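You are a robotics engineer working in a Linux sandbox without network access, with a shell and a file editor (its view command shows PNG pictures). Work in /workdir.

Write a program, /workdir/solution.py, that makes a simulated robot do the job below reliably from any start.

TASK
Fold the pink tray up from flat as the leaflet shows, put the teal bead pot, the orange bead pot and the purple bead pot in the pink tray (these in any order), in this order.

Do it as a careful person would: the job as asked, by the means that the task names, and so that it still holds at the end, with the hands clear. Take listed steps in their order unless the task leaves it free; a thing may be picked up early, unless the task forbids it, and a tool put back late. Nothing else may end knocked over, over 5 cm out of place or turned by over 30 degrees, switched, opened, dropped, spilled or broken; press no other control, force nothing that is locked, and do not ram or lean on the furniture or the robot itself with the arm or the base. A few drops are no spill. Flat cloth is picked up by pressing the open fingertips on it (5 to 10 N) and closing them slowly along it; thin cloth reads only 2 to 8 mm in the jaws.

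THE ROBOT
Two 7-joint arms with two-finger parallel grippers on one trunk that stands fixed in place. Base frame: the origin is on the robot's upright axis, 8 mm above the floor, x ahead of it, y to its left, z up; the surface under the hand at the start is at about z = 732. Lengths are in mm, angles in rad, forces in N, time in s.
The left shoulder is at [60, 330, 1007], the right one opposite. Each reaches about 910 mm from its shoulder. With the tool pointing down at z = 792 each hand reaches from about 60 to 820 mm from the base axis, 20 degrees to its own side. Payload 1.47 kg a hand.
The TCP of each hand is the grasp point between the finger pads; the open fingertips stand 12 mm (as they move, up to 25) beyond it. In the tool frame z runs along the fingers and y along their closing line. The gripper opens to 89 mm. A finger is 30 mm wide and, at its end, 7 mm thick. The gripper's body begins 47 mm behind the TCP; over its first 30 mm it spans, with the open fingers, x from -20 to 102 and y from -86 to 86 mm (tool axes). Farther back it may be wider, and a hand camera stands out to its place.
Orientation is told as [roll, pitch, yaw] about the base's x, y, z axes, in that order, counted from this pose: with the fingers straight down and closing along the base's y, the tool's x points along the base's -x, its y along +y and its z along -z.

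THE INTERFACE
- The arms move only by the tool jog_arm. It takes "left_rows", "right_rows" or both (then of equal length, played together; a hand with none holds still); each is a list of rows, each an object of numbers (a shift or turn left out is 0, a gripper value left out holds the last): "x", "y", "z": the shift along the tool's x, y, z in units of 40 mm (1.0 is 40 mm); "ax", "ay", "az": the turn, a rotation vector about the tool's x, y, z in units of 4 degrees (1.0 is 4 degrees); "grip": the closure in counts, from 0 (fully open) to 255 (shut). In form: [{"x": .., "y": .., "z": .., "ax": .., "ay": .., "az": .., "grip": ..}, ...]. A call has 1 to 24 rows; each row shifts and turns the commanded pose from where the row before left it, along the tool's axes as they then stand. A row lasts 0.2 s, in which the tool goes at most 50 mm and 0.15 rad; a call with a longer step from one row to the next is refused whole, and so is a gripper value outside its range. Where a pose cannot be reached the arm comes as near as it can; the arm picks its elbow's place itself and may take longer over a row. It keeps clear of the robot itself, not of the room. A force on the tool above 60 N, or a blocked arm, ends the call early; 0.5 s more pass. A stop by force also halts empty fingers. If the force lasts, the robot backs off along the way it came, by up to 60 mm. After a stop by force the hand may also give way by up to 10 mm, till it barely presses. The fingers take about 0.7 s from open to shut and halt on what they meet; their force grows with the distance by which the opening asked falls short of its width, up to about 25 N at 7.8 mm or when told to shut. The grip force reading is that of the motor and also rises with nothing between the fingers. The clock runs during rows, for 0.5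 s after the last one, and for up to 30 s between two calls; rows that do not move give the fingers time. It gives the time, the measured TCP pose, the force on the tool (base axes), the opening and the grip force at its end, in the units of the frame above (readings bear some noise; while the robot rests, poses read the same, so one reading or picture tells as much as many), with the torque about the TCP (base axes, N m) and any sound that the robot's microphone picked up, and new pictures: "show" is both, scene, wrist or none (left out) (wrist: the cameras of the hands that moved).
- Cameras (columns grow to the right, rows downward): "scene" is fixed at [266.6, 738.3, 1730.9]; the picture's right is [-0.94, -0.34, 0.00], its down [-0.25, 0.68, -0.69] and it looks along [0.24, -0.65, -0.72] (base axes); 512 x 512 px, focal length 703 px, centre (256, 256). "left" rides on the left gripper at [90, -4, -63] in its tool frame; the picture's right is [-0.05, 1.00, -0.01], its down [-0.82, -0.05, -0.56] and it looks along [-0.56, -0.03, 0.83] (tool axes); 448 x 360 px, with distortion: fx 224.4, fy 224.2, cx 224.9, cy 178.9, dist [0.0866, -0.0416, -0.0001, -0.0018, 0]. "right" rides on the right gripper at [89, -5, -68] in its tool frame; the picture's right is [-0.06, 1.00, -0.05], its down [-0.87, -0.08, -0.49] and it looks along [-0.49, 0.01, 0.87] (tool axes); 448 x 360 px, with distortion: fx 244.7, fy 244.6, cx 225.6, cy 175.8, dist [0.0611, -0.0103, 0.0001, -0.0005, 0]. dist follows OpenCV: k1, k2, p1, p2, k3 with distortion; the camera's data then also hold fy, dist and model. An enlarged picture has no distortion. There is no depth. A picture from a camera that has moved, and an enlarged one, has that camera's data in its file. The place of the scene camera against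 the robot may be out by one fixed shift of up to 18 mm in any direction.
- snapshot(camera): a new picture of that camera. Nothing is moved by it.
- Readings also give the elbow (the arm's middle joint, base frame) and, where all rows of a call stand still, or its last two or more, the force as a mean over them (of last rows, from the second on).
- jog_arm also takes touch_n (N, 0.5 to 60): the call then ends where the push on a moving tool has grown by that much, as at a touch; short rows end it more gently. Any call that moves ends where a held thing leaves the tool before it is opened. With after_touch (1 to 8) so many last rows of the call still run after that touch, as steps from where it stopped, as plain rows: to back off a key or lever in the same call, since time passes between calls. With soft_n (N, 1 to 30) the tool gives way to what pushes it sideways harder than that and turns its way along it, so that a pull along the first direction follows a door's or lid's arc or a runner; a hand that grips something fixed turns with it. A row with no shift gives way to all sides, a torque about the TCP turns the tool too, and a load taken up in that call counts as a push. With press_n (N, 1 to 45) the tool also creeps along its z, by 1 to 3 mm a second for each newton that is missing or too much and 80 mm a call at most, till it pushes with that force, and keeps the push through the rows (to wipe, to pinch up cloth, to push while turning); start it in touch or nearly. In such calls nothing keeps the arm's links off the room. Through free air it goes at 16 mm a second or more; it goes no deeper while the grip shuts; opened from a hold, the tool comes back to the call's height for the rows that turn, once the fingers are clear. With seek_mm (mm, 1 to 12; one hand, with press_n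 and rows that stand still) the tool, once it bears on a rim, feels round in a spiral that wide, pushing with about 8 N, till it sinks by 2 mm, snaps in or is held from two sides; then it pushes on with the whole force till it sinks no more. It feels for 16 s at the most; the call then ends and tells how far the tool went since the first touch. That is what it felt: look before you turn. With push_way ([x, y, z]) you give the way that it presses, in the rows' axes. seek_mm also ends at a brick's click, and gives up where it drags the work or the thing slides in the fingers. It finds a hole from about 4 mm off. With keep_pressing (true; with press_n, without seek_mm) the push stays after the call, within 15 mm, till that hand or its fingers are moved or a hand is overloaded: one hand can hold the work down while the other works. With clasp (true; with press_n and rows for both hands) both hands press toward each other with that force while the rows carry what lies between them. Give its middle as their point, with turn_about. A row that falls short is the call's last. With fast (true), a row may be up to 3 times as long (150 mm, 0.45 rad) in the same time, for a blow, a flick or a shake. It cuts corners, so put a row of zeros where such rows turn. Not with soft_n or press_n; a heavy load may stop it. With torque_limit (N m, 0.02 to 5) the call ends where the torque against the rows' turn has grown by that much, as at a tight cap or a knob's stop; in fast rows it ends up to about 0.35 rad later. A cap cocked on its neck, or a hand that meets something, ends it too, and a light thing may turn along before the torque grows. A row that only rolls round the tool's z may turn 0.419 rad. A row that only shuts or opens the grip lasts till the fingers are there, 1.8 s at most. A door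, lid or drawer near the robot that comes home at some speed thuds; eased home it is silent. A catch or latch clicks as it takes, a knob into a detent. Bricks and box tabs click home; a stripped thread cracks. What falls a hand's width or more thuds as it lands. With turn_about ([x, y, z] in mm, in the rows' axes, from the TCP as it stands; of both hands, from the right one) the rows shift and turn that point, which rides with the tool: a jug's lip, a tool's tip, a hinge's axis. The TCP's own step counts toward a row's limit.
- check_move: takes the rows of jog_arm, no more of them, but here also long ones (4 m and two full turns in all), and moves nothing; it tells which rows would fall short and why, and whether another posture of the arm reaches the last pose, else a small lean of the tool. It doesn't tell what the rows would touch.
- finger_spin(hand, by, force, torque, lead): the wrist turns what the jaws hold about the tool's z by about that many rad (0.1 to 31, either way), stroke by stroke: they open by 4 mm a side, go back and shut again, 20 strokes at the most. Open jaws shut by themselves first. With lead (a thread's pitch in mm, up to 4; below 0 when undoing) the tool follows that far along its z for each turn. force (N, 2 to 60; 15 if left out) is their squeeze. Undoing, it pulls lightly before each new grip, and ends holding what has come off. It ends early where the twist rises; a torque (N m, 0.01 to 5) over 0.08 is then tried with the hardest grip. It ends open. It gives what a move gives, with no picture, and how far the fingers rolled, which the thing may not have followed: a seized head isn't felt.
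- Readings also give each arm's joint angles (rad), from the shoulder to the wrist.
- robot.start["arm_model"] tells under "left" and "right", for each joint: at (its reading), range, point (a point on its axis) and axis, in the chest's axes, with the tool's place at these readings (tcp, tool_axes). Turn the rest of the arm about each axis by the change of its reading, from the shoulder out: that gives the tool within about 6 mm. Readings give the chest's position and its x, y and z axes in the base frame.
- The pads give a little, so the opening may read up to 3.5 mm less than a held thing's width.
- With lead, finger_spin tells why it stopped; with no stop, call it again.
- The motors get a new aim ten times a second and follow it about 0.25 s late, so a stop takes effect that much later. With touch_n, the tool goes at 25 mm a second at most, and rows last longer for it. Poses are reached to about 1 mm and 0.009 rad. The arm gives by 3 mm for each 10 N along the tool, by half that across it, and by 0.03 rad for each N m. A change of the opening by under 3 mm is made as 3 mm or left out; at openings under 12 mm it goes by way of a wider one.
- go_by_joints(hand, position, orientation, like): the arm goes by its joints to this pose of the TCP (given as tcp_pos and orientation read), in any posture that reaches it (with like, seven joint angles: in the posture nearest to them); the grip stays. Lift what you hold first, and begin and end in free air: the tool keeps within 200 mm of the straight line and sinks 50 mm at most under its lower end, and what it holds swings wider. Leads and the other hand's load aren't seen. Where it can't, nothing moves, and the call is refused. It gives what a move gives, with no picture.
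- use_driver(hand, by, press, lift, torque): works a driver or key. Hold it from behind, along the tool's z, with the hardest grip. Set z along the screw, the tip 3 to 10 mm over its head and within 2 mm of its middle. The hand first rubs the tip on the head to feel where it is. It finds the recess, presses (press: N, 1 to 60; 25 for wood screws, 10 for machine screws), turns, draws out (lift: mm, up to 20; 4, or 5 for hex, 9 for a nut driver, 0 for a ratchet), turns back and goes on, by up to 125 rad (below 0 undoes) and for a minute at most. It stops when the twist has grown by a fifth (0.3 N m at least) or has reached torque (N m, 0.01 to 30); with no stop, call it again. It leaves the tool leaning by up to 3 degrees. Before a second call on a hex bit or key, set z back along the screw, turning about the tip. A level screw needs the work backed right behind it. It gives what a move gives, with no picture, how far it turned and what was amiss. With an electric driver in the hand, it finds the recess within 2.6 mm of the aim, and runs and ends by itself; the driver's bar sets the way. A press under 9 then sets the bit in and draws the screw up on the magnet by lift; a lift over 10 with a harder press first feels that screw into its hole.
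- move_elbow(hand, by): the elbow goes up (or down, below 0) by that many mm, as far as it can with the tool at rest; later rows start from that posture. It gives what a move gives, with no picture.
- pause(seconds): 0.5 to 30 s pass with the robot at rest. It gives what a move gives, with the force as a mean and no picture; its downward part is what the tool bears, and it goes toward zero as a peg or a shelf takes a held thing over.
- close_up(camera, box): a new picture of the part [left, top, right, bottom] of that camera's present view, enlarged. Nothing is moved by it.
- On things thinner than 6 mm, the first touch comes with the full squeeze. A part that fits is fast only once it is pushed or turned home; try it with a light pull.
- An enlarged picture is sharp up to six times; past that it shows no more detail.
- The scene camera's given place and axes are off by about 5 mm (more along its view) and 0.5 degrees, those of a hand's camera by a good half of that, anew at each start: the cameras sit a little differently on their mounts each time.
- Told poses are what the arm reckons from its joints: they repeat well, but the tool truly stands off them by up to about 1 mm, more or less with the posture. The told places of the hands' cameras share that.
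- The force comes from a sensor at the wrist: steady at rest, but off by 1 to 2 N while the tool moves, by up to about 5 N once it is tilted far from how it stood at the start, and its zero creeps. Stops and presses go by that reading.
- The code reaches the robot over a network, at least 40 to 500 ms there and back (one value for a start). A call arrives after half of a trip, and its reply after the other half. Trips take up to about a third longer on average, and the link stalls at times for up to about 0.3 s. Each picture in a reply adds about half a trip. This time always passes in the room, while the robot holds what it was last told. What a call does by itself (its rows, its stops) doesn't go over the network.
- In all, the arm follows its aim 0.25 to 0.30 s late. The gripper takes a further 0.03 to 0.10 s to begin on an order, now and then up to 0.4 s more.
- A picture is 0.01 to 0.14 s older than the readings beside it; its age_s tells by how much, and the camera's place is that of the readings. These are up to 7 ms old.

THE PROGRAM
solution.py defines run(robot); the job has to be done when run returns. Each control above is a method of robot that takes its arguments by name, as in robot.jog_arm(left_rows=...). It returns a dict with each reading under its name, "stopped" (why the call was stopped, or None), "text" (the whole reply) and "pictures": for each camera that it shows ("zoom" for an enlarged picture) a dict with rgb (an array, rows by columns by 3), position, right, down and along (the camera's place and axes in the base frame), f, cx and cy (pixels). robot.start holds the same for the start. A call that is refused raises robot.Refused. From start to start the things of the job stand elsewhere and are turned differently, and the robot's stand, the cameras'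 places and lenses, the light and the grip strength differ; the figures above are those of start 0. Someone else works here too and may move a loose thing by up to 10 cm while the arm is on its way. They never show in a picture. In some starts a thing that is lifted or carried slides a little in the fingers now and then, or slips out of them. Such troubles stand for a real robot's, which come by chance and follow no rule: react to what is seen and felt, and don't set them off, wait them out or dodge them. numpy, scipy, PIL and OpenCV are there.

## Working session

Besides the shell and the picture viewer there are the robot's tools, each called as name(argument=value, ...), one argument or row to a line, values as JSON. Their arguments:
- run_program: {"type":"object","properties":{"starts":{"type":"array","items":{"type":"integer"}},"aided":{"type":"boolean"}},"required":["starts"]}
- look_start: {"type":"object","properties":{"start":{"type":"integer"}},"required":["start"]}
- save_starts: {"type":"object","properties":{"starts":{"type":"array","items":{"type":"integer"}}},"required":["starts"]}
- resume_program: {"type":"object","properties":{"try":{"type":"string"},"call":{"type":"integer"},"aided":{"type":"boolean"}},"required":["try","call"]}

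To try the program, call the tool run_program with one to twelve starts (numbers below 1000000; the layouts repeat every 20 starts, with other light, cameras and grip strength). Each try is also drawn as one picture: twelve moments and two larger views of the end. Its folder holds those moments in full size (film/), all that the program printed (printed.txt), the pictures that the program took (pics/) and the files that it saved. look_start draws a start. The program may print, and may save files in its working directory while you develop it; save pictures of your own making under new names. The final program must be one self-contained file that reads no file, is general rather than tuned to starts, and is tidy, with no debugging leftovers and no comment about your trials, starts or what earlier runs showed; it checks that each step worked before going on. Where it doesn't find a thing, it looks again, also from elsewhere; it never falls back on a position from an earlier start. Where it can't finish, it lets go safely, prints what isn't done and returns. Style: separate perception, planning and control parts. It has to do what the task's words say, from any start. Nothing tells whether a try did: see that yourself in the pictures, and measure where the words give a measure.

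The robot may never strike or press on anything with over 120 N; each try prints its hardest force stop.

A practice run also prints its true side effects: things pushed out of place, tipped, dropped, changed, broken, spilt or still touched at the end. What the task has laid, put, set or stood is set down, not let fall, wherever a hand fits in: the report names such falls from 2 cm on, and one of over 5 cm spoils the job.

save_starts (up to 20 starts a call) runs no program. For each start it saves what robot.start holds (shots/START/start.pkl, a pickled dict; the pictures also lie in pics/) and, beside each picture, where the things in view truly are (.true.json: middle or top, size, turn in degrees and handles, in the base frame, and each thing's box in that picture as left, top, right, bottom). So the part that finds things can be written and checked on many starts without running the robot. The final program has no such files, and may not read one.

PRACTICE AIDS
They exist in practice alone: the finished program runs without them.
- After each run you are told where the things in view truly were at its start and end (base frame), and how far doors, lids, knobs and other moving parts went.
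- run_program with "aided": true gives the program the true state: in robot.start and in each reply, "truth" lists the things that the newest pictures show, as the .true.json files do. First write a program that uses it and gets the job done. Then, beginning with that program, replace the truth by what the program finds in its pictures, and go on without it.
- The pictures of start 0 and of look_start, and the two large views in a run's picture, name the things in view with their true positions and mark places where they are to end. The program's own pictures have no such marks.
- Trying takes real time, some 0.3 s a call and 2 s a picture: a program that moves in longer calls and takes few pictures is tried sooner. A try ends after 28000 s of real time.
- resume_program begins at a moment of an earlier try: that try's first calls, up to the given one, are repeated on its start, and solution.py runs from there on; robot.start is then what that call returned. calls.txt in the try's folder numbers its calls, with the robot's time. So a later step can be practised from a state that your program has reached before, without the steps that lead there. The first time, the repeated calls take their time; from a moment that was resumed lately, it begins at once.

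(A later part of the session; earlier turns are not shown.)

resume_program(
  try="080_start636",
  call=266,
  aided=true,
)

```text
start 636: the program ran to its end; ended at 465 s after 7 calls; force stops 0; side effects: gift tray left front ear is still touched; gift tray left back ear is still touched; gift tray right side is still touched; gift tray right inner is still touched; picture: runs/081_start636/film.png
truly, at the start (base frame, mm): pink tray middle [614.0, 21.0, 741.0], turned -115.0 degrees; bead pot middle [545.0, -324.0, 769.0], turned -20.0 degrees; pink tray inside top [618.0, 19.0, 742.0], turned -115.0 degrees; bead pot middle [523.0, -244.0, 770.0], turned 79.0 degrees; bead pot middle [531.0, -166.0, 771.0], turned -35.0 degrees; pink tray front wall middle [540.0, 55.0, 741.0], turned to 0.0 degrees (shut 90.0, open 0.0); pink tray left front ear middle [591.0, 162.0, 741.0], turned to 0.0 degrees (shut 90.0, open 0.0); pink tray right front ear middle [492.0, -54.0, 741.0], turned to 0.0 degrees (shut 90.0, open 0.0); pot board middle [536.0, -242.0, 747.0], turned 4.0 degrees; pink tray left outer wall middle [664.0, 129.0, 741.0], turned to -0.0 degrees (shut 90.0, open 0.0); pink tray right inner wall middle [543.0, -133.0, 741.0], turned to 0.0 degrees (shut 90.0, open 0.0); pink tray left wall top middle [674.0, 152.0, 741.0], turned to 0.0 degrees (shut 90.0, open 0.0); pink tray right wall top middle [554.0, -110.0, 741.0], turned to -0.0 degrees (shut 90.0, open 0.0); pink tray right outer wall middle [564.0, -87.0, 741.0], turned to -0.0 degrees (shut 90.0, open 0.0); pink tray left inner wall middle [685.0, 174.0, 741.0], turned to 0.0 degrees (shut 90.0, open 0.0); pink tray back wall middle [688.0, -13.0, 741.0],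 turned to -0.0 degrees (shut 90.0, open 0.0)
truly, at the end (base frame, mm): pink tray middle [512.0, 131.0, 741.0], turned -89.0 degrees; pink tray inside top [516.0, 131.0, 742.0], turned -89.0 degrees; pink tray right wall top middle [514.0, 36.0, 787.0], turned to 102.0 degrees (shut 90.0, open 0.0); pink tray right inner wall middle [514.0, 46.0, 765.0], turned to 59.6 degrees (shut 90.0, open 0.0); pink tray right outer wall middle [514.0, 34.0, 764.0], turned to 89.0 degrees (shut 90.0, open 0.0); pink tray right back ear middle [548.0, 38.0, 764.0], turned to 89.4 degrees (shut 90.0, open 0.0); pink tray right front ear middle [480.0, 36.0, 764.0], turned to 89.5 degrees (shut 90.0, open 0.0); pink tray left back ear middle [545.0, 226.0, 764.0], turned to 86.1 degrees (shut 90.0, open 0.0); pink tray left outer wall middle [510.0, 246.0, 754.0], turned to 32.6 degrees (shut 90.0, open 0.0); pink tray left front ear middle [476.0, 226.0, 764.0], turned to 82.8 degrees (shut 90.0, open 0.0); pink tray left wall top middle [509.0, 267.0, 767.0], turned to 1.2 degrees (shut 90.0, open 0.0); pink tray left inner wall middle [509.0, 288.0, 782.0], turned to 1.3 degrees (shut 90.0, open 0.0); pink tray back wall middle [572.0, 132.0, 764.0], turned to 86.2 degrees (shut 90.0, open 0.0); pink tray front wall middle [453.0, 129.0, 764.0], turned to 88.0 degrees (shut 90.0, open 0.0); gift tray leaflet middle [891.0, 152.0, 873.0], turned -82.0 degrees; glue bottle middle [747.0, 527.0, 828.0], turned 105.0 degrees
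truly, parts that move: pink tray front wall turns from 90 (shut) to 0 (open) degrees: 0 at the start, 0 to 136.1 on the way, 88 at the end; pink tray left front ear turns from 90 (shut) to 0 (open) degrees: 0 at the start, -0.1 to 115.2 on the way, 82.8 at the end; pink tray right front ear turns from 90 (shut) to 0 (open) degrees: 0 at the start, -0.1 to 120.4 on the way, 89.5 at the end; pink tray left outer wall turns from 90 (shut) to 0 (open) degrees: -0 at the start, -0 to 38 on the way, 32.6 at the end; pink tray right inner wall turns from 90 (shut) to 0 (open) degrees: 0 at the start, 0 to 59.6 on the way, 59.6 at the end; pink tray left wall top turns from 90 (shut) to 0 (open) degrees: 0 at the start, 0 to 7.5 on the way, 1.2 at the end; pink tray right wall top turns from 90 (shut) to 0 (open) degrees: -0 at the start, -0 to 102 on the way, 102 at the end; pink tray right outer wall turns from 90 (shut) to 0 (open) degrees: -0 at the start, -0 to 90.6 on the way, 89 at the end
```

```bash
cd /workdir && cp dev/solution_079.py solution.py && md5sum solution.py && wc -l solution.py && ls runs/081_start636/pics/ && cat runs/081_start636/printed.txt | head -60
```

```text
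5ae2fab5dcd034c92a0ca498ba00762a  solution.py
1706 solution.py
309_left.json
309_left.png
310_right.json
310_right.png
311_scene.json
311_scene.png
312_scene.json
312_scene.png
313_left.json
313_left.png
314_right.json
314_right.png
   1 left err[ 0.  -4.4 -0.4] efL86 efR89 enL83 enR90 iR60 oL33 oR89 tR102 wf86 F [-0.2  6.6 16.1] e [0. 0. 0.] w 28.8
   2 right err[ 0.  -4.4 -0.4] efL86 efR89 enL83 enR90 iR60 oL33 oR89 tR102 wf86 wn88 F [-0.2  6.6 16.1] e [0. 0. 0.] w 28.8
   3 scene err[ 0.  -4.4 -0.4] efL86 efR89 enL83 enR90 iR60 oL33 oR89 tR102 wf86 wn88 F [-0.2  6.6 16.1] e [0. 0. 0.] w 28.8
FAILED 3 KeyError('centre') ['main']
[514.9 219.9 798.9] [ 0.1  0.3  0.1  2.2 -0.1  0.6  1.9] [514.2  44.4 790.2] [ 0.6  0.6  0.1  1.7 -0.1  0.8  0.7]
ELBOW (0, 0)
                                                                                                                                                                                                                                                                                                                                                                                                                                                                                                                                                                                                                                                                                                                                                                                                                                                                                                                                                                                                                                                                                                                                                                                                                                                                                                                                                                                                                                                                                                                                                                                                                                                                                                  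                                                                                                                                                                                                                                                                                                                                                                                                                                                                                                                                                                                                                                                                                                                                                                                                                                                                                                  
```

```bash
cd /workdir && cat src/g_job.py
```

```text
class Job:
    """The steps of the job, each of which checks that it worked."""
    TABLE_GUESS = 735.0              # only starts the search; the table's height is then felt
    HOLD_ANGLE = 86.0

    def __init__(self, robot):
        self.arms = Arms(robot)
        self.tray = self.table = self.board = self.views = None
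        self.holds = {}              # the grip of each hand that holds a long wall
        self.lids = {}               # where the pots that are still to be packed were last seen
        self.packed = {}             # where the others stand, in the tray's frame
        self.taken_at = None         # where the right hand took the pot that it is carrying

    # ---- looking ----

    def travel(self, goals):
        self.arms.travel(goals, self.tray.frame.z + 150)

    def observe(self, hands, creases=()):
        """Updates the tray from what these hands see; if need be they look again from higher up."""
        for height in (None, 200, 280):
            if height:
                self.travel({hand: lookout(self.tray.frame, hand, height) for hand in hands})
            self.views = [self.arms.view(hand) for hand in hands]
            tray = track_tray(self.tray, self.views, creases)
            if tray:
                self.tray = tray
                return
        raise Failure('the tray is not to be seen')

    def look(self, hands, creases=()):
        self.travel({hand: lookout(self.tray.frame, hand) for hand in hands})
        self.observe(hands, creases)

    def approach(self, poses_for):
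        """Brings the hands to their poses at the tray, following it if it is moved meanwhile."""
        for tolerance in (8, 8, 10, 14, 20, 30):
            frame = self.tray.frame
            goals = poses_for(frame)
            self.travel(goals)
            self.observe(list(goals))
            if frame.gap(self.tray.frame) < tolerance:
                self.travel(poses_for(self.tray.frame))
                return self.tray.frame
        raise Failure('the tray does not stay in one place')

    def expect(self, angles):
        self.tray = self.tray.changed(angles)

    def feel_level(self, hand, pose, depth, force=3.0):
        """Lowers the hand from the pose onto what is under it, and tells how far down that was."""
        self.arms.move({hand: [pose]}, step=15)
        if not self.arms.lower(hand, depth, force):
            raise Failure(f'the {NAME[hand]} hand felt nothing under it')
        return pose.p[2] - self.arms.pose(hand).p[2]

    def find_work(self):
        """Finds the blank and feels the table's height through it."""
        self.arms.go_home()
        for shift in ((0, 0, 0), (100, 60, -40), (-80, -60, 0)):
            self.arms.move({hand: [HOME[hand]._replace(p=HOME[hand].p + shift)] for hand in HANDS})
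            self.tray = find_blank([self.arms.view(hand) for hand in HANDS], self.TABLE_GUESS)
            if self.tray:
                break
        else:
            raise Failure('the flat tray is not to be seen')
        frame = self.approach(lambda frame: {LEFT: base_pose(frame, 130)})
        drop = self.feel_level(LEFT, base_pose(frame, 25), 56)
        self.tray = self.tray.changed(frame=frame._replace(z=frame.z + 25 - drop - CARD))
        self.survey()

    def survey(self):
        """Calibrates the cameras on the blank, and maps the table round it."""
        for _ in range(3):
            views = []
            for swing in (90, 35, -20):
                self.travel(survey_poses(self.tray.frame, swing))
                views += [self.arms.view(hand) for hand in HANDS]
            first, last = (track_tray(self.tray, pair) for pair in (views[:2], views[-2:]))
            self.tray = last or self.tray
            if first and last and first.frame.gap(last.frame) < 12:
                break
        else:
            raise Failure('the flat tray could not be measured')
        self.tray = fit_tray(self.tray, views, mounts=list(self.arms.mounts.values()))
        self.table = TableMap(self.tray, views)
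        self.board = find_board(self.table, views, self.tray.frame.z)

    # ---- making room ----

    def slide_blank(self, plan):
        """Slides the blank by two opposite notches; plan gives their diagonal and the way from a frame."""
        def hover(frame):
            diagonal = plan(frame)[0]
            return {hand: notch_pose(frame, hand, diagonal, 70, 5) for hand in HANDS}

        start = self.approach(hover)
        diagonal, frames = plan(start)
        level = {hand: 6 - self.feel_level(hand, notch_pose(start, hand, diagonal, 6, 5), 14) - 1 for hand in HANDS}
        way = [start] + [Frame(*values) for leg in zip([start] + frames, frames) for values in np.linspace(*leg, 9)[1:]]
        self.arms.move({hand: [notch_pose(frame, hand, diagonal, level[hand]) for frame in way]
                        for hand in HANDS}, step=8)
        self.arms.move({hand: [notch_pose(way[-1], hand, diagonal, level[hand] + lift, 5) for lift in (0, 8, 60)]
                        for hand in HANDS})
        self.tray = self.tray.changed(frame=way[-1])
        self.look(HANDS)

    def sight_board(self):
        views = self.views_round(self.board.middle, wide=True)
        self.board = find_board(self.table, views, self.tray.frame.z) or self.board

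    def free_blank(self):
        """Draws the blank out from under the board, and pushes the board back if it came along."""
        def plan(frame):
            clear = pull_from_under(self.board, frame) or frame
            return plan_slide(self.table, frame, clear)[0], [clear]

        home = board_end(self.board, self.tray.frame)
        self.slide_blank(plan)
        for _ in range(3):
            self.travel({LEFT: watch_pose(self.tray.frame)})
            self.sight_board()
            end = board_end(self.board, self.tray.frame)
            if home.from_base(end.origin)[0] > -8:
                return
            self.travel({LEFT: base_pose(self.tray.frame, 60), RIGHT: board_pusher(end, 12, 70)})
            self.feel_level(LEFT, base_pose(self.tray.frame, 8), 16)
            self.arms.press(LEFT, 12)
            self.arms.move({RIGHT: [board_pusher(end, 12, 5)]}, step=15)
            self.arms.move({RIGHT: [board_pusher(home, 0, 5), board_pusher(home, 6, 5)]}, step=5)
            self.arms.ease_off(LEFT)
            self.look(HANDS)
        raise Failure('the board could not be pushed back to its place')

    def place_blank(self):
        """Brings the blank to where there is room to fold it."""
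        goal = choose_workplace(self.table, self.tray.frame)
        for _ in range(6):
            if pull_from_under(self.board, self.tray.frame):
                self.free_blank()
            elif self.tray.frame.gap(goal) > 14:
                self.slide_blank(lambda frame: plan_slide(self.table, frame, goal))
            else:
                return
        raise Failure('the flat tray could not be slid to a free place')

    # ---- long walls ----

    def turn_page(self):
        """Creases the far wall a little, which leaves the near wall in the air."""
        start = self.tray.frame
        peel = Peel(self.approach(lambda frame: {LEFT: Peel(frame).pin(50), RIGHT: Peel(frame).first(50, -8)}))
        if start.gap(peel.frame) > 14:
            return
        self.feel_level(LEFT, peel.pin(9), 16)
        self.arms.press(LEFT, 4)
        level = 6 - self.feel_level(RIGHT, peel.first(6, -8), 14)
        peel = Peel(peel.frame._replace(z=peel.frame.z + level))
        self.arms.move({RIGHT: peel.butt()}, step=2)
        self.arms.move({RIGHT: peel.walk()}, step=2)
        self.arms.press(LEFT, 15)
        self.arms.move({RIGHT: peel.turn()}, step=12)
        self.tray = self.tray.changed({'page': 30, ('wall', FAR): 0}, self.tray.frame.shifted(Peel.SHOVE, 0))
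        self.travel({RIGHT: lookout(self.tray.frame, RIGHT, 200)})
        self.observe([RIGHT], ['page'])

    def grip_wall(self, hand, grip, path):
        """Follows the path onto the hand's wall and shuts on it; tells whether card is in the jaws."""
        self.travel({hand: path[0]})
        self.arms.move({hand: path[1:]}, step=12)
        if 0.8 < self.arms.grip(hand, 0) < 5:
            self.holds[hand] = grip
            return True
        self.arms.grip(hand, path[0].width)
        self.arms.move({hand: path[::-1]})
        return False

    def let_go(self, hand):
        if self.holds.pop(hand, None):
            self.arms.grip(hand, 34)
            self.arms.reach({hand: [backed(self.arms.aim[hand], 60)]}, step=20)
            self.expect({('wall', hand): 72})
            self.travel({hand: lookout(self.tray.frame, hand)})

    def still_holds(self, hand):
        if self.arms.width(hand) < 0.8:
            self.let_go(hand)
        return hand in self.holds

    def crease_wall(self, hand, start, top):
        grip = self.holds[hand]
        self.arms.move({hand: grip.swing(start, top)})
        self.arms.move({hand: grip.swing(top, self.HOLD_ANGLE)})
        self.expect({('wall', hand): self.HOLD_ANGLE})

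    def take_wall(self, hand, tilt):
        """Takes the tray by this hand's wall; then the other hand lets go. Gives the wall's angle."""
        def grip(frame):
            return WallGrip(frame, hand, tilt, 90 * hand)

        def path(frame):
            return grip(frame).approach(self.tray['wall', hand], steepness, 30)

        steepness = 60 if hand == LEFT else 80
        for _ in range(3):
            self.look([hand], LONG_CREASES)
            frame = self.tray.frame if self.holds else self.approach(lambda frame: {hand: path(frame)[0]})
            if self.grip_wall(hand, grip(frame), path(frame)):
                self.expect({('wall', hand): max(self.tray['wall', hand], steepness)})
                self.let_go(-hand)
                return self.tray['wall', hand]
        raise Failure(f'the {NAME[hand]} hand could not grip a long wall')

    def start_long_creases(self):
        """Bends both long walls up a little, and tells whether the right hand then holds the near one."""
        self.place_blank()
        self.turn_page()
        page, grip = self.tray['page'], WallGrip(self.tray.frame, RIGHT, 0, 90)
        gripped = page > 18 and self.grip_wall(RIGHT, grip, grip.approach(page, 50, 44, page))
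        self.arms.ease_off(LEFT)
        self.travel({LEFT: lookout(self.tray.frame, LEFT)})
        self.expect({'page': 0, ('wall', FAR): page})
        if gripped:
            self.arms.move({RIGHT: [grip.at(90 - 40 * share, page=page * share) for share in (0.66, 0.33, 0)]}, step=10)
            self.tray = self.tray.changed(frame=draw_back(self.table, self.tray.frame))
            grip.frame = self.tray.frame
            self.arms.move({RIGHT: [grip.at(90)]}, step=8)
            self.crease_wall(RIGHT, 90, 105)
        return self.still_holds(RIGHT)

    def fold_long_walls(self):
        if not any(self.start_long_creases() for _ in range(5)):
            raise Failure('the edge of the flat tray could not be lifted')
        slack = [LEFT, RIGHT]
        for top in (136, 141, 144):
            for hand in slack:
                self.crease_wall(hand, self.take_wall(hand, 22), top)
            self.let_go(slack[-1])
            self.look(HANDS, LONG_CREASES)
            slack = [hand for hand in (LEFT, RIGHT) if self.tray['wall', hand] < 62]
            if not slack:
                return
        raise Failure('a long wall does not stay up')

    # ---- ears and ends ----

    def hold(self, hand):
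        if not self.still_holds(hand):
            angle = self.take_wall(hand, 6)
            self.arms.move({hand: self.holds[hand].swing(angle, self.HOLD_ANGLE)})
            self.expect({('wall', hand): self.HOLD_ANGLE})

    def fold_ears(self, end):
        ears = [('ear', wall, end) for wall in WALLS]
        for _ in range(4):
            self.hold(-end)
            self.look([end], [('wall', end), *ears])
            open_ears = [ear for ear in ears if self.tray[ear] < 40]
            if not open_ears:
                return
            for ear in open_ears:
                path = ear_path(self.tray, *ear[1:], 158)
                self.arms.move({end: [raised(path[0], 50)]})
                self.arms.move({end: path + path[:-9:-1] + [raised(path[-8], 50)]}, step=15)
                self.expect({ear: 83})
        raise Failure(f'an ear at the {NAME[end]} end does not stay folded')

    def raise_end(self, end):
        for _ in range(4):
            self.hold(-end)
            self.look([end], [('outer', end)])
            if self.tray['outer', end] > 28:
                return
            fold, grip = EndFold(self.tray.frame, end), self.holds[-end]
            self.travel({end: fold.reach_under()[0]})
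            tipping = [grip.tipped(self.HOLD_ANGLE, pitch) for pitch in fold.PITCHES]
            self.arms.move({-end: tipping})
            self.arms.move({end: fold.reach_under()[1:]}, step=8)
            self.arms.move({-end: tipping[::-1], end: fold.prop()}, step=4)
            self.arms.move({end: fold.stand_up()}, step=8)
            self.expect({('outer', end): 42})
        raise Failure(f'the {NAME[end]} end could not be raised')

    def square_walls(self):
        """The left hand draws the far wall up by its ear, and then holds the tray down by both left ears.

        The walls stay a little short of upright, or the ends would not pass between them.
        """
        for _ in range(3):
            self.hold(RIGHT)
            self.look([LEFT], LONG_CREASES)
            frame, angles = self.tray.frame, np.linspace(self.tray['wall', FAR], self.HOLD_ANGLE, 6)
            self.travel({LEFT: ear_clamp(frame, angles[0], 45)})
            level = 8 - self.feel_level(LEFT, ear_clamp(frame, angles[0], 8), 16, 2)
            self.arms.move({LEFT: [ear_clamp(frame, angle, level - 1.5) for angle in angles]}, step=2)
            self.arms.move({LEFT: [ear_clamp(frame, angles[-1], level - 3.5)]}, step=1)
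            self.let_go(RIGHT)
            self.expect(dict.fromkeys(LONG_CREASES, self.HOLD_ANGLE))
            self.observe([RIGHT], LONG_CREASES)
            if min(self.tray[crease] for crease in LONG_CREASES) > 78:
                return
            self.arms.ease_off(LEFT)
        raise Failure('the long walls could not be held square')

    def roll_end(self, end, sprung):
        """Rolls the end over its ears and squeezes its tabs to their slots; gives how far it then stands out."""
        if not sprung:
            self.expect({('outer', end): 35, ('roll', end): 0})
            self.look([end], [('outer', end)])
        fold = EndFold(self.tray.frame, end)
        path = fold.gather() if sprung else fold.push_upright(self.tray['outer', end])
        self.travel({end: path[0]})
        self.arms.move({end: path[1:]}, step=9)
        self.arms.move({end: fold.roll()[2:] if sprung else fold.bend_rim() + fold.roll()}, step=4)
        self.arms.move({end: [fold.astride(5.7, 12, 0)]}, step=2)
        for _ in range(3):
            self.arms.grip(end, 18)
            self.arms.move({end: [fold.astride(7, 5, 18)]}, step=3)
            self.arms.move({end: [fold.astride(inset, 5, 0) for inset in (6, 4.5, 3, 3)]})
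            if self.arms.grip(end, 0) < 7.5:
                break
        self.arms.move({end: [fold.astride(3, 0, 0)]}, step=2)      # so the opening pads drag the tabs down
        self.arms.grip(end, 18)
        self.arms.grip(end, OPEN)
        self.expect({('outer', end): 90, ('roll', end): 90, **{('ear', wall, end): 90 for wall in WALLS}})
        self.arms.move({end: [fold.astride(RIM, 75, width) for width in (OPEN, 0, 0, 0)]}, step=20)
        return find_overhang(self.arms.view(end), self.tray.frame, end)

    def press_tabs_home(self, end):
        """Presses on the top of the end, ever harder, and tells whether both tabs clicked."""
        self.feel_level(end, EndFold(self.tray.frame, end).astride(RIM, 56, 0), 14)
        for force in (6, 9, 12, 15, 19, 24, 30, 37, 45):
            self.arms.press(end, force)
            if self.arms.clicks >= 2:
                break
        self.arms.ease_off(end)
        return self.arms.clicks >= 2

    def close_end(self, end):
        overhang, self.arms.clicks = FLAP, 0
        for _ in range(4):
            overhang = self.roll_end(end, sprung=overhang < 55)
            if overhang < 10 and self.press_tabs_home(end):
                return
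        raise Failure(f'the tabs of the {NAME[end]} end do not click home')

    def close_ends(self):
        self.square_walls()
        self.close_end(RIGHT)
        fold = EndFold(self.tray.frame, RIGHT)
        self.arms.move({RIGHT: [fold.astride(RIM / 2, height, 30) for height in (85, 15)]}, step=10)
        if self.arms.grip(RIGHT, 0) < 4:
            raise Failure('the right hand could not grip the locked end')
        self.arms.ease_off(LEFT)
        self.close_end(LEFT)
        nearer, grip = filling_place(self.tray.frame), self.arms.aim[RIGHT]
        self.arms.move({RIGHT: [grip._replace(p=grip.p + nearer.origin - self.tray.frame.origin)]}, step=8)
        self.tray = self.tray.changed(frame=nearer)
        self.arms.grip(RIGHT, 45)
        self.check_ends()

    def check_ends(self):
        self.look(HANDS, [('outer', end) for end in HANDS])
        if min(self.tray['outer', end] for end in HANDS) < 80:
            raise Failure('an end sprang open again')

    # ---- pots ----

    def views_from(self, poses):
        views = []
        for pose in poses:
            self.travel({RIGHT: pose})
            views.append(self.arms.view(RIGHT))
        return views

    def views_round(self, spot, wide):
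        return self.views_from(pot_lookouts(vec(*spot[:2], self.tray.frame.z + BOARD + POT_HEIGHT), wide))

    def sight_pots(self, colours, near, reach, views=None):
        """Notes the lids of those pots that are within reach of near."""
        table_z, views = self.tray.frame.z, views or self.views_round(near, wide=reach > 150)
        for colour in colours:
            lid = find_lid(colour, views, near, reach, (table_z + 30, table_z + 54))
            if lid is None:
                self.lids.pop(colour, None)
            else:
                self.lids[colour] = lid

    def search_pots(self):
        """Looks over the table till it is known where each pot is."""
        for near in pot_search_places(self.board, self.tray.frame):
            missing = [colour for colour in COLOURS if colour not in {**self.lids, **self.packed}]
            if missing:
                self.sight_pots(missing, near, 260)

    def standing_pots(self):
        return [*self.lids.values(), *map(self.tray.frame.to_base, self.packed.values())]

    def pick_pot(self, colour):
        """Takes the pot from above, and tells whether it is in the jaws."""
        self.sight_pots([colour], self.lids[colour], 130)
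        for _ in range(3):
            if colour not in self.lids:
                return False
            lid = self.lids.pop(colour)
            heading = pot_heading(lid, self.standing_pots(), self.tray.frame)
            self.arms.move({RIGHT: [pot_pose(lid, heading, height, 68) for height in (45, 20)]})
            seen = find_lid(colour, [self.arms.view(RIGHT)], lid, 130, (lid[2], lid[2]))
            if seen is not None and np.linalg.norm(seen - lid) < 5:
                break
            self.sight_pots([colour], lid, 130)
        else:
            return False
        blocked = self.arms.lower(RIGHT, 44, 6)
        return not blocked and self.arms.grip(RIGHT, 0) > POT_RADIUS

    def holds_pot(self):
        return self.arms.width(RIGHT) > POT_RADIUS

    def set_pot_down(self, colour):
        """Carries the pot to a free place in the tray and stands it there, unless it slips out on the way."""
        blocked = []
        for _ in range(5):
            frame, start = self.tray.frame, self.arms.aim[RIGHT]._replace(width=None)
            lid = free_place(frame, self.standing_pots() + blocked)
            above = pot_pose(lid, 90 + frame.yaw, 40)
            self.arms.move({RIGHT: [raised(start, above.p[2] - start.p[2]), above]}, step=25)
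            seen = track_tray(self.tray, [self.arms.view(hand) for hand in HANDS])
            if seen and frame.gap(seen.frame) > 12:
                self.tray = seen
                continue
            landed = self.holds_pot() and self.arms.lower(RIGHT, 72)
            if not self.holds_pot():
                return
            if landed and above.p[2] - self.arms.pose(RIGHT).p[2] > 40:
                self.arms.grip(RIGHT, self.arms.width(RIGHT) + 16)
                self.packed[colour] = frame.from_base(lid)
                return
            blocked.append(lid)
        raise Failure(f'the {colour} pot does not come down on the floor of the tray')

    def shift_pot(self, path):
        """Takes a pot at the path's first pose, and puts it down under the last."""
        self.travel({RIGHT: raised(path[0], 55)._replace(width=64)})
        if not self.arms.lower(RIGHT, 55, 6) and self.arms.grip(RIGHT, 0) > POT_RADIUS:
            self.arms.reach({RIGHT: path[1:]}, step=15)
            if self.holds_pot():
                self.arms.lower(RIGHT, 70)
            self.arms.grip(RIGHT, 64)
        self.arms.reach({RIGHT: [raised(self.arms.aim[RIGHT], 70)]}, step=15)

    def examine_pot(self, colour):
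        """How the pot stands or lies, seen from high up and then from close by; None if it isn't found."""
        def sight(near, height, reach):
            spot = vec(*near[:2], self.tray.frame.z)
            return find_pot(colour, self.views_from(pot_circuit(spot, height)), self.table, self.board, spot, reach)

        for along in (-180, -340, 0):
            glimpse = sight(self.tray.frame.to_base((0, along, 0)), 280, 300)
            pot = glimpse and sight(glimpse.middle, 125, 70)
            if pot:
                return pot
        return None

    def stand_pot(self, colour):
        """Looks for a pot that got away, and stands it on its foot if it has fallen over."""
        frame = self.tray.frame
        berth = righting_place(self.table, frame)
        for _ in range(9):
            pot = self.examine_pot(colour)
            if not pot or pot.axis[2] > 0.5:
                return
            ready = np.linalg.norm((pot.middle - berth)[:2]) < 25 and abs(bearing_of(pot.axis)) < 25
            self.shift_pot(tipping_path(pot) if ready else laying_path(pot, berth, self.standing_pots(), frame))
        raise Failure(f'the {colour} pot fell over and could not be stood up again')

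    def check_pots(self):
        """Looks into the tray; a pot that is not seen standing in it counts as unpacked again."""
        self.check_ends()
        self.sight_pots(COLOURS, self.tray.frame.origin, 150, self.views)
        inside = [colour for colour, lid in self.lids.items() if in_tray(self.tray.frame, lid)]
        self.packed = {colour: self.tray.frame.from_base(self.lids.pop(colour)) for colour in inside}

    def pack_pot(self, colour):
        if self.pick_pot(colour):
            self.taken_at = self.arms.pose(RIGHT)
            self.set_pot_down(colour)
            self.taken_at = None
        self.lids.pop(colour, None)
        self.arms.reach({RIGHT: [raised(self.arms.aim[RIGHT], 70)]}, step=20)

    def pack_pots(self):
        missing = COLOURS
        for _ in range(9):
            self.travel({LEFT: watch_pose(self.tray.frame)})
            self.search_pots()
            colour = max(self.lids, key=lambda colour: self.lids[colour][1], default=missing[0])
            if colour in self.lids:
                self.pack_pot(colour)
            if colour not in self.packed:
                self.stand_pot(colour)
            if len(self.packed) == len(COLOURS):
                self.check_pots()
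            missing = [colour for colour in COLOURS if colour not in self.packed]
            if not missing:
                return
        raise Failure('not standing in the tray: ' + ', '.join(f'the {colour} pot' for colour in missing))

    # ---- the whole job ----

    def steps(self):
        return [('find the flat tray', self.find_work),
                ('fold up the long walls', self.fold_long_walls),
                ('fold in the left ears', lambda: self.fold_ears(LEFT)),
                ('fold in the right ears', lambda: self.fold_ears(RIGHT)),
                ('raise the right end', lambda: self.raise_end(RIGHT)),
                ('raise the left end', lambda: self.raise_end(LEFT)),
                ('roll the ends over and lock them', self.close_ends),
                ('put the pots in', self.pack_pots)]

    def withdraw(self):
        """Puts back a pot that is still held, lets go of the card, and lifts both hands away."""
        self.arms.aim = {hand: self.arms.pose(hand) for hand in HANDS}
        if self.taken_at and self.holds_pot():
            self.travel({RIGHT: raised(self.taken_at, 45)})
            self.arms.lower(RIGHT, 55)
        for hand in HANDS:
            self.arms.grip(hand, min(self.arms.width(hand) + 25, OPEN))
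        self.arms.reach({hand: [backed(self.arms.aim[hand], 50)] for hand in HANDS})


def run(robot):
    job = Job(robot)
    steps = job.steps()
    try:
        while steps:
            steps[0][1]()
            steps.pop(0)
        print('The tray is folded and the three pots are in it.')
    except (Failure, robot.Refused) as problem:
        print(f'Stopped: {problem}. Not done: ' + '; '.join(name for name, _ in steps) + '.')
        with suppress(Failure, robot.Refused):
            job.withdraw()
```

```bash
cd /workdir && cat src/f_arms.py && grep -n "class EndFold" -A110 src/d_plan.py
```

```text
# ======================================================================================
# Control
# ======================================================================================

class Arms:
    """Moves the hands along poses in the base frame and keeps the newest readings."""
    OUT_OF_REACH = 'out of reach'

    def __init__(self, robot):
        self.robot = robot
        self.reading = robot.start
        self.aim = {hand: self.pose(hand) for hand in HANDS}
        self.models = {hand: ArmModel(robot.start, hand) for hand in HANDS}
        self.mounts = {hand: np.zeros(6) for hand in HANDS}
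        self.clicks = 0              # how many the microphone has picked up

    def pose(self, hand):
        axes = Rotation.from_euler('xyz', self.reading[NAME[hand] + '_orientation']).as_matrix() @ upright(180)
        return Pose(vec(*self.reading[NAME[hand] + '_tcp_pos']), axes)

    def width(self, hand):
        return self.reading[NAME[hand] + '_grip_width']

    def view(self, hand):
        self._note(self.robot.snapshot(camera=NAME[hand]))
        return View(self.reading['pictures'][NAME[hand]], self.mounts[hand])

    def _note(self, reply):
        self.reading = {**self.reading, **reply}
        self.clicks += ' '.join(re.findall(r'heard:.*', reply['text'])).count('click')

    def _rows(self, hand, poses):
        rows, last = [], self.aim[hand]
        for pose in poses:
            shift = last.R.T @ (pose.p - last.p) / 40
            turn = np.degrees(Rotation.from_matrix(last.R.T @ pose.R).as_rotvec()) / 4
            row = dict(zip(('x', 'y', 'z', 'ax', 'ay', 'az'), np.r_[shift, turn].tolist()))
            if pose.width is not None:
                row['grip'] = int(round(255 * (1 - pose.width / OPEN)))
            rows.append(row)
            last = pose
        return rows

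    def _play(self, steps, **options):
        """Sends one row for each pose, and tells why the arms stopped, if they did."""
        interruptions = 0
        while any(steps.values()):
            rows = {NAME[hand] + '_rows': self._rows(hand, poses[:24]) for hand, poses in steps.items()}
            self._note(self.robot.jog_arm(**rows, **options))
            stop = self.reading['stopped'] or (self.OUT_OF_REACH if self.OUT_OF_REACH in self.reading['text'] else None)
            for hand, poses in steps.items():
                self.aim[hand] = self.pose(hand) if stop else poses[:24][-1]
            if not stop:
                steps = {hand: poses[24:] for hand, poses in steps.items()}
            elif 'left the tool' in stop and interruptions < 12:     # card that springs off a finger reads so
                interruptions += 1
                row = int(re.search(r'row (\d+)', stop).group(1)) if 'row ' in stop else 24
                row = min(row, *map(len, steps.values()))
                steps = self._steps({hand: poses[row - 1:] for hand, poses in steps.items()}, 40)
            else:
                return stop
        return None

    def _steps(self, paths, step):
        steps, last = {hand: [] for hand in paths}, dict(self.aim)
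        for goals in zip(*paths.values()):
            segments = {hand: Segment(hand, last[hand], goal) for hand, goal in zip(paths, goals)}
            count = max(segment.rows_needed(step) for segment in segments.values())
            for hand, segment in segments.items():
                steps[hand] += [segment.at((index + 1) / count) for index in range(count)]
                last[hand] = segment.end
        return steps

    def reach(self, paths, step=35.0):
        """Goes through the poses of each hand's path together, at most step in a row, as far as the arms reach."""
        stop = self._play(self._steps(paths, step))
        if stop not in (None, self.OUT_OF_REACH):
            raise Failure(f'a move {stop}')

    def move(self, paths, step=35.0):
        """The same, but the hands have to arrive, except for what the arms give under a load."""
        self.reach(paths, step)
        for hand, path in paths.items():
            if not (close(self.aim[hand], path[-1], 8) and close(self.pose(hand), path[-1], 20)):
                raise Failure(f'the {NAME[hand]} hand fell short of its goal')

    def swing(self, hand, goal):
        """Through free air by the joints, which also sets the elbow upright again."""
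        orientation = Rotation.from_matrix(goal.R @ upright(180).T).as_euler('xyz')
        angles = self.models[hand].refine(posture(hand, goal), goal)
        try:
            self._note(self.robot.go_by_joints(hand=NAME[hand], position=goal.p.tolist(),
                                               orientation=orientation.tolist(), like=angles.tolist()))
        except self.robot.Refused:
            self.reach({hand: [goal]})
        self.aim[hand] = self.pose(hand)

    def travel(self, goals, floor):
        """From free air to the goals, or as near as the arms come, crossing no lower than the height floor."""
        starts = {hand: self.pose(hand) for hand in goals}
        self.aim.update(starts)
        crossing = [hand for hand, goal in goals.items() if not close(goal, starts[hand], 20)]
        self.reach({hand: [raised(starts[hand], max(floor - starts[hand].p[2], 0))] for hand in crossing})
        for hand in sorted(crossing, key=lambda hand: hand * (starts[hand].p[1] - goals[hand].p[1])):
            self.swing(hand, raised(goals[hand], max(floor - goals[hand].p[2], 0)))
        self.reach({hand: [goal] for hand, goal in goals.items()})
        self.aim.update({hand: self.pose(hand) for hand in goals})

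    def grip(self, hand, width):
        self._play({hand: [self.aim[hand]._replace(width=width)]})
        return self.width(hand)

    def lower(self, hand, depth, force=3.0):
        """Lowers the hand gently, and tells whether it met something on the way."""
        steps = self._steps({hand: [raised(self.aim[hand], -depth)._replace(width=None)]}, 2 * force / 3)
        return self._play(steps, touch_n=force) not in (None, self.OUT_OF_REACH)

    def press(self, hand, force):
        """Leaves the hand pressing down."""
        pose = self.aim[hand]._replace(width=None)
        self._play({hand: [pose] * 6}, press_n=force, keep_pressing=True, push_way=(-pose.R[2]).tolist())

    def ease_off(self, hand):
        """Lifts a pressing hand off its work."""
        self.aim[hand] = self.pose(hand)
        self._play(self._steps({hand: [raised(self.aim[hand], 24)]}, 4))
        self.aim[hand] = self.pose(hand)

    def go_home(self):
        """Lifts both hands over everything on the table and takes them home."""
        self.travel(HOME, HOME[LEFT].p[2])

216:class EndFold:
217-    """The moves that fold an end. They are laid out in a section whose x points into the tray."""
218-    PITCHES = np.linspace(0, 9, 7)   # the tray is tipped up through these, so that a hand gets under the flap
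219-
220-    def __init__(self, frame, end):
221-        self.section, self.end = frame.turned(-90 * end), end
222-
223-    def _scoop(self, x, z, lean, pitch=0.0):
224-        """The leading corners of both fingers at a point, counted from the crease of the tipped tray."""
225-        crease = vec(-END_Y, 0, 0) + (2 * END_Y + FLAP) * vec(1 - cos(pitch), 0, sin(pitch))
226-        return place(self.section, crease + (x, 0, z), rot_y(-lean) @ upright(0), 50, vec(FINGER_HALF, 0, 23))
227-
228-    def _behind_outer_wall(self, angle, lean, pitch=0.0):
229-        return self._scoop(-40 * cos(angle) - CARD / 2, 40 * sin(angle), lean, pitch)
230-
231-    def reach_under(self):
232-        """Under the flap of the tipped tray, and in past the top creases, which may be the softer ones."""
233-        steps = ((-116, 55, 33), (-113, -12, 33), (-88, -12, 33), (-80, 5, 40), (-70, 21, 45), (-42, 1, 45))
234-        return [self._scoop(*step, self.PITCHES[-1]) for step in steps]
235-
236-    def prop(self):
237-        """Bears the outer wall while the tray comes down again."""
238-        return [self._behind_outer_wall(40 - 4 * pitch, 45, pitch) for pitch in self.PITCHES[::-1]]
239-
240-    def stand_up(self):
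241-        """Pushes the outer wall upright, and comes away again."""
242-        steps = ((50, 42), (60, 38), (70, 34), (80, 30), (90, 30), (90, 30), (70, 34), (45, 42))
243-        return [self._behind_outer_wall(*step) for step in steps] + [self._scoop(-95, 40, 33)]
244-
245-    def _inner_finger(self, x, z, width, lean=0.0, depth=0.0):
246-        """The pad of the finger nearer the tray's middle at a point of the section."""
247-        pad = fingertips(width) + vec(0, self.end * width / 2, -depth)
248-        return place(self.section, (x, 0, z), rot_y(-lean) @ upright(90 * self.end), width, pad)
249-
250-    def push_upright(self, rest):
251-        """Shut fingers come down outside the flap and carry its tip up from the angle of rest."""
252-        def under_tip(angle, standoff=0.0):
253-            depth = min(8 + 0.3 * angle, FLAP * sin(angle) - 3)
254-            x = -END_Y - (FLAP + 4) * cos(angle) - 3 - 0.15 * depth - standoff
255-            return self._inner_finger(x, FLAP * sin(angle), 0, np.interp(angle, (30, 80), (20, 0)), depth)
256-
257-        outside = under_tip(rest, 20)
258-        return [raised(outside, 55), outside] + [under_tip(angle) for angle in np.linspace(rest, 90, 8)]
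259-
260-    def bend_rim(self):
261-        """Pushes right beside the two top creases; from farther out, only the softer one would bend."""
262-        steps = [(-3, 13, 0), (1, 11.5, 0), (4, 9, 0), (5.5, 6, 0), (6, 6, 20), (6, 6, 20), (8, 3, 20), (9.5, 0, 20),
263-                 (9.5, -8, 20), (9.5, -8, 20), (9.5, -8, 20), (10, 4, 20)]
264-        return [self._inner_finger(x - END_Y, z + WALL + CARD / 2, width) for x, z, width in steps]
265-
266-    def gather(self):
267-        """The outer finger stands up an end that was rolled before and has sprung open."""
268-        steps = [(-46, 95, 84), (-46, 22, 84), (-16, 30, 84)] + [(-6, 43, width) for width in range(84, 41, -6)]
269-        return [self._inner_finger(x - END_Y + width, z, width) for x, z, width in steps]
270-
271-    def roll(self):
272-        """One finger rolls the inner wall down over the ears while the other backs the outer wall."""
273-        path = []
274-        for angle in (165, 180, 195, 210, 220, 230, 240, 250, 260):
275-            distance = np.interp(angle, (180, 250), (31, 35))
276-            x = RIM - distance * cos(angle) - CARD / 2 * sin(angle)
277-            z = WALL + distance * sin(angle) + CARD / 2 * (1 - cos(angle))
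278-            path.append(self._inner_finger(x - END_Y, z, x + (8 if angle < 200 else 2)))
279-        return path
280-
281-    def astride(self, inset, height, width):
282-        """The fingers on both sides of the end, their middle inset from its crease."""
283-        return place(self.section, (inset - END_Y, 0, height), upright(90 * self.end), width, fingertips())
284-
285-
286-def ear_clamp(frame, angle, lift):
287-    """The left fingertips over the top edges of the left ears, with the far wall at that angle.
288-
289-    As the wall rises they also draw its ear in, which would else press the end flap down.
290-    """
291-    inset, height = 18.0, 43.3
292-    x, z = WALL_X + height * cos(angle) - inset * sin(angle), CARD / 2 + height * sin(angle) + inset * cos(angle)
293-    half_width = WALL_X - inset
294-    return place(frame, (x - half_width, EAR_Y + 0.25 * (90 - angle), z + lift), upright(90), 2 * half_width)
295-
```

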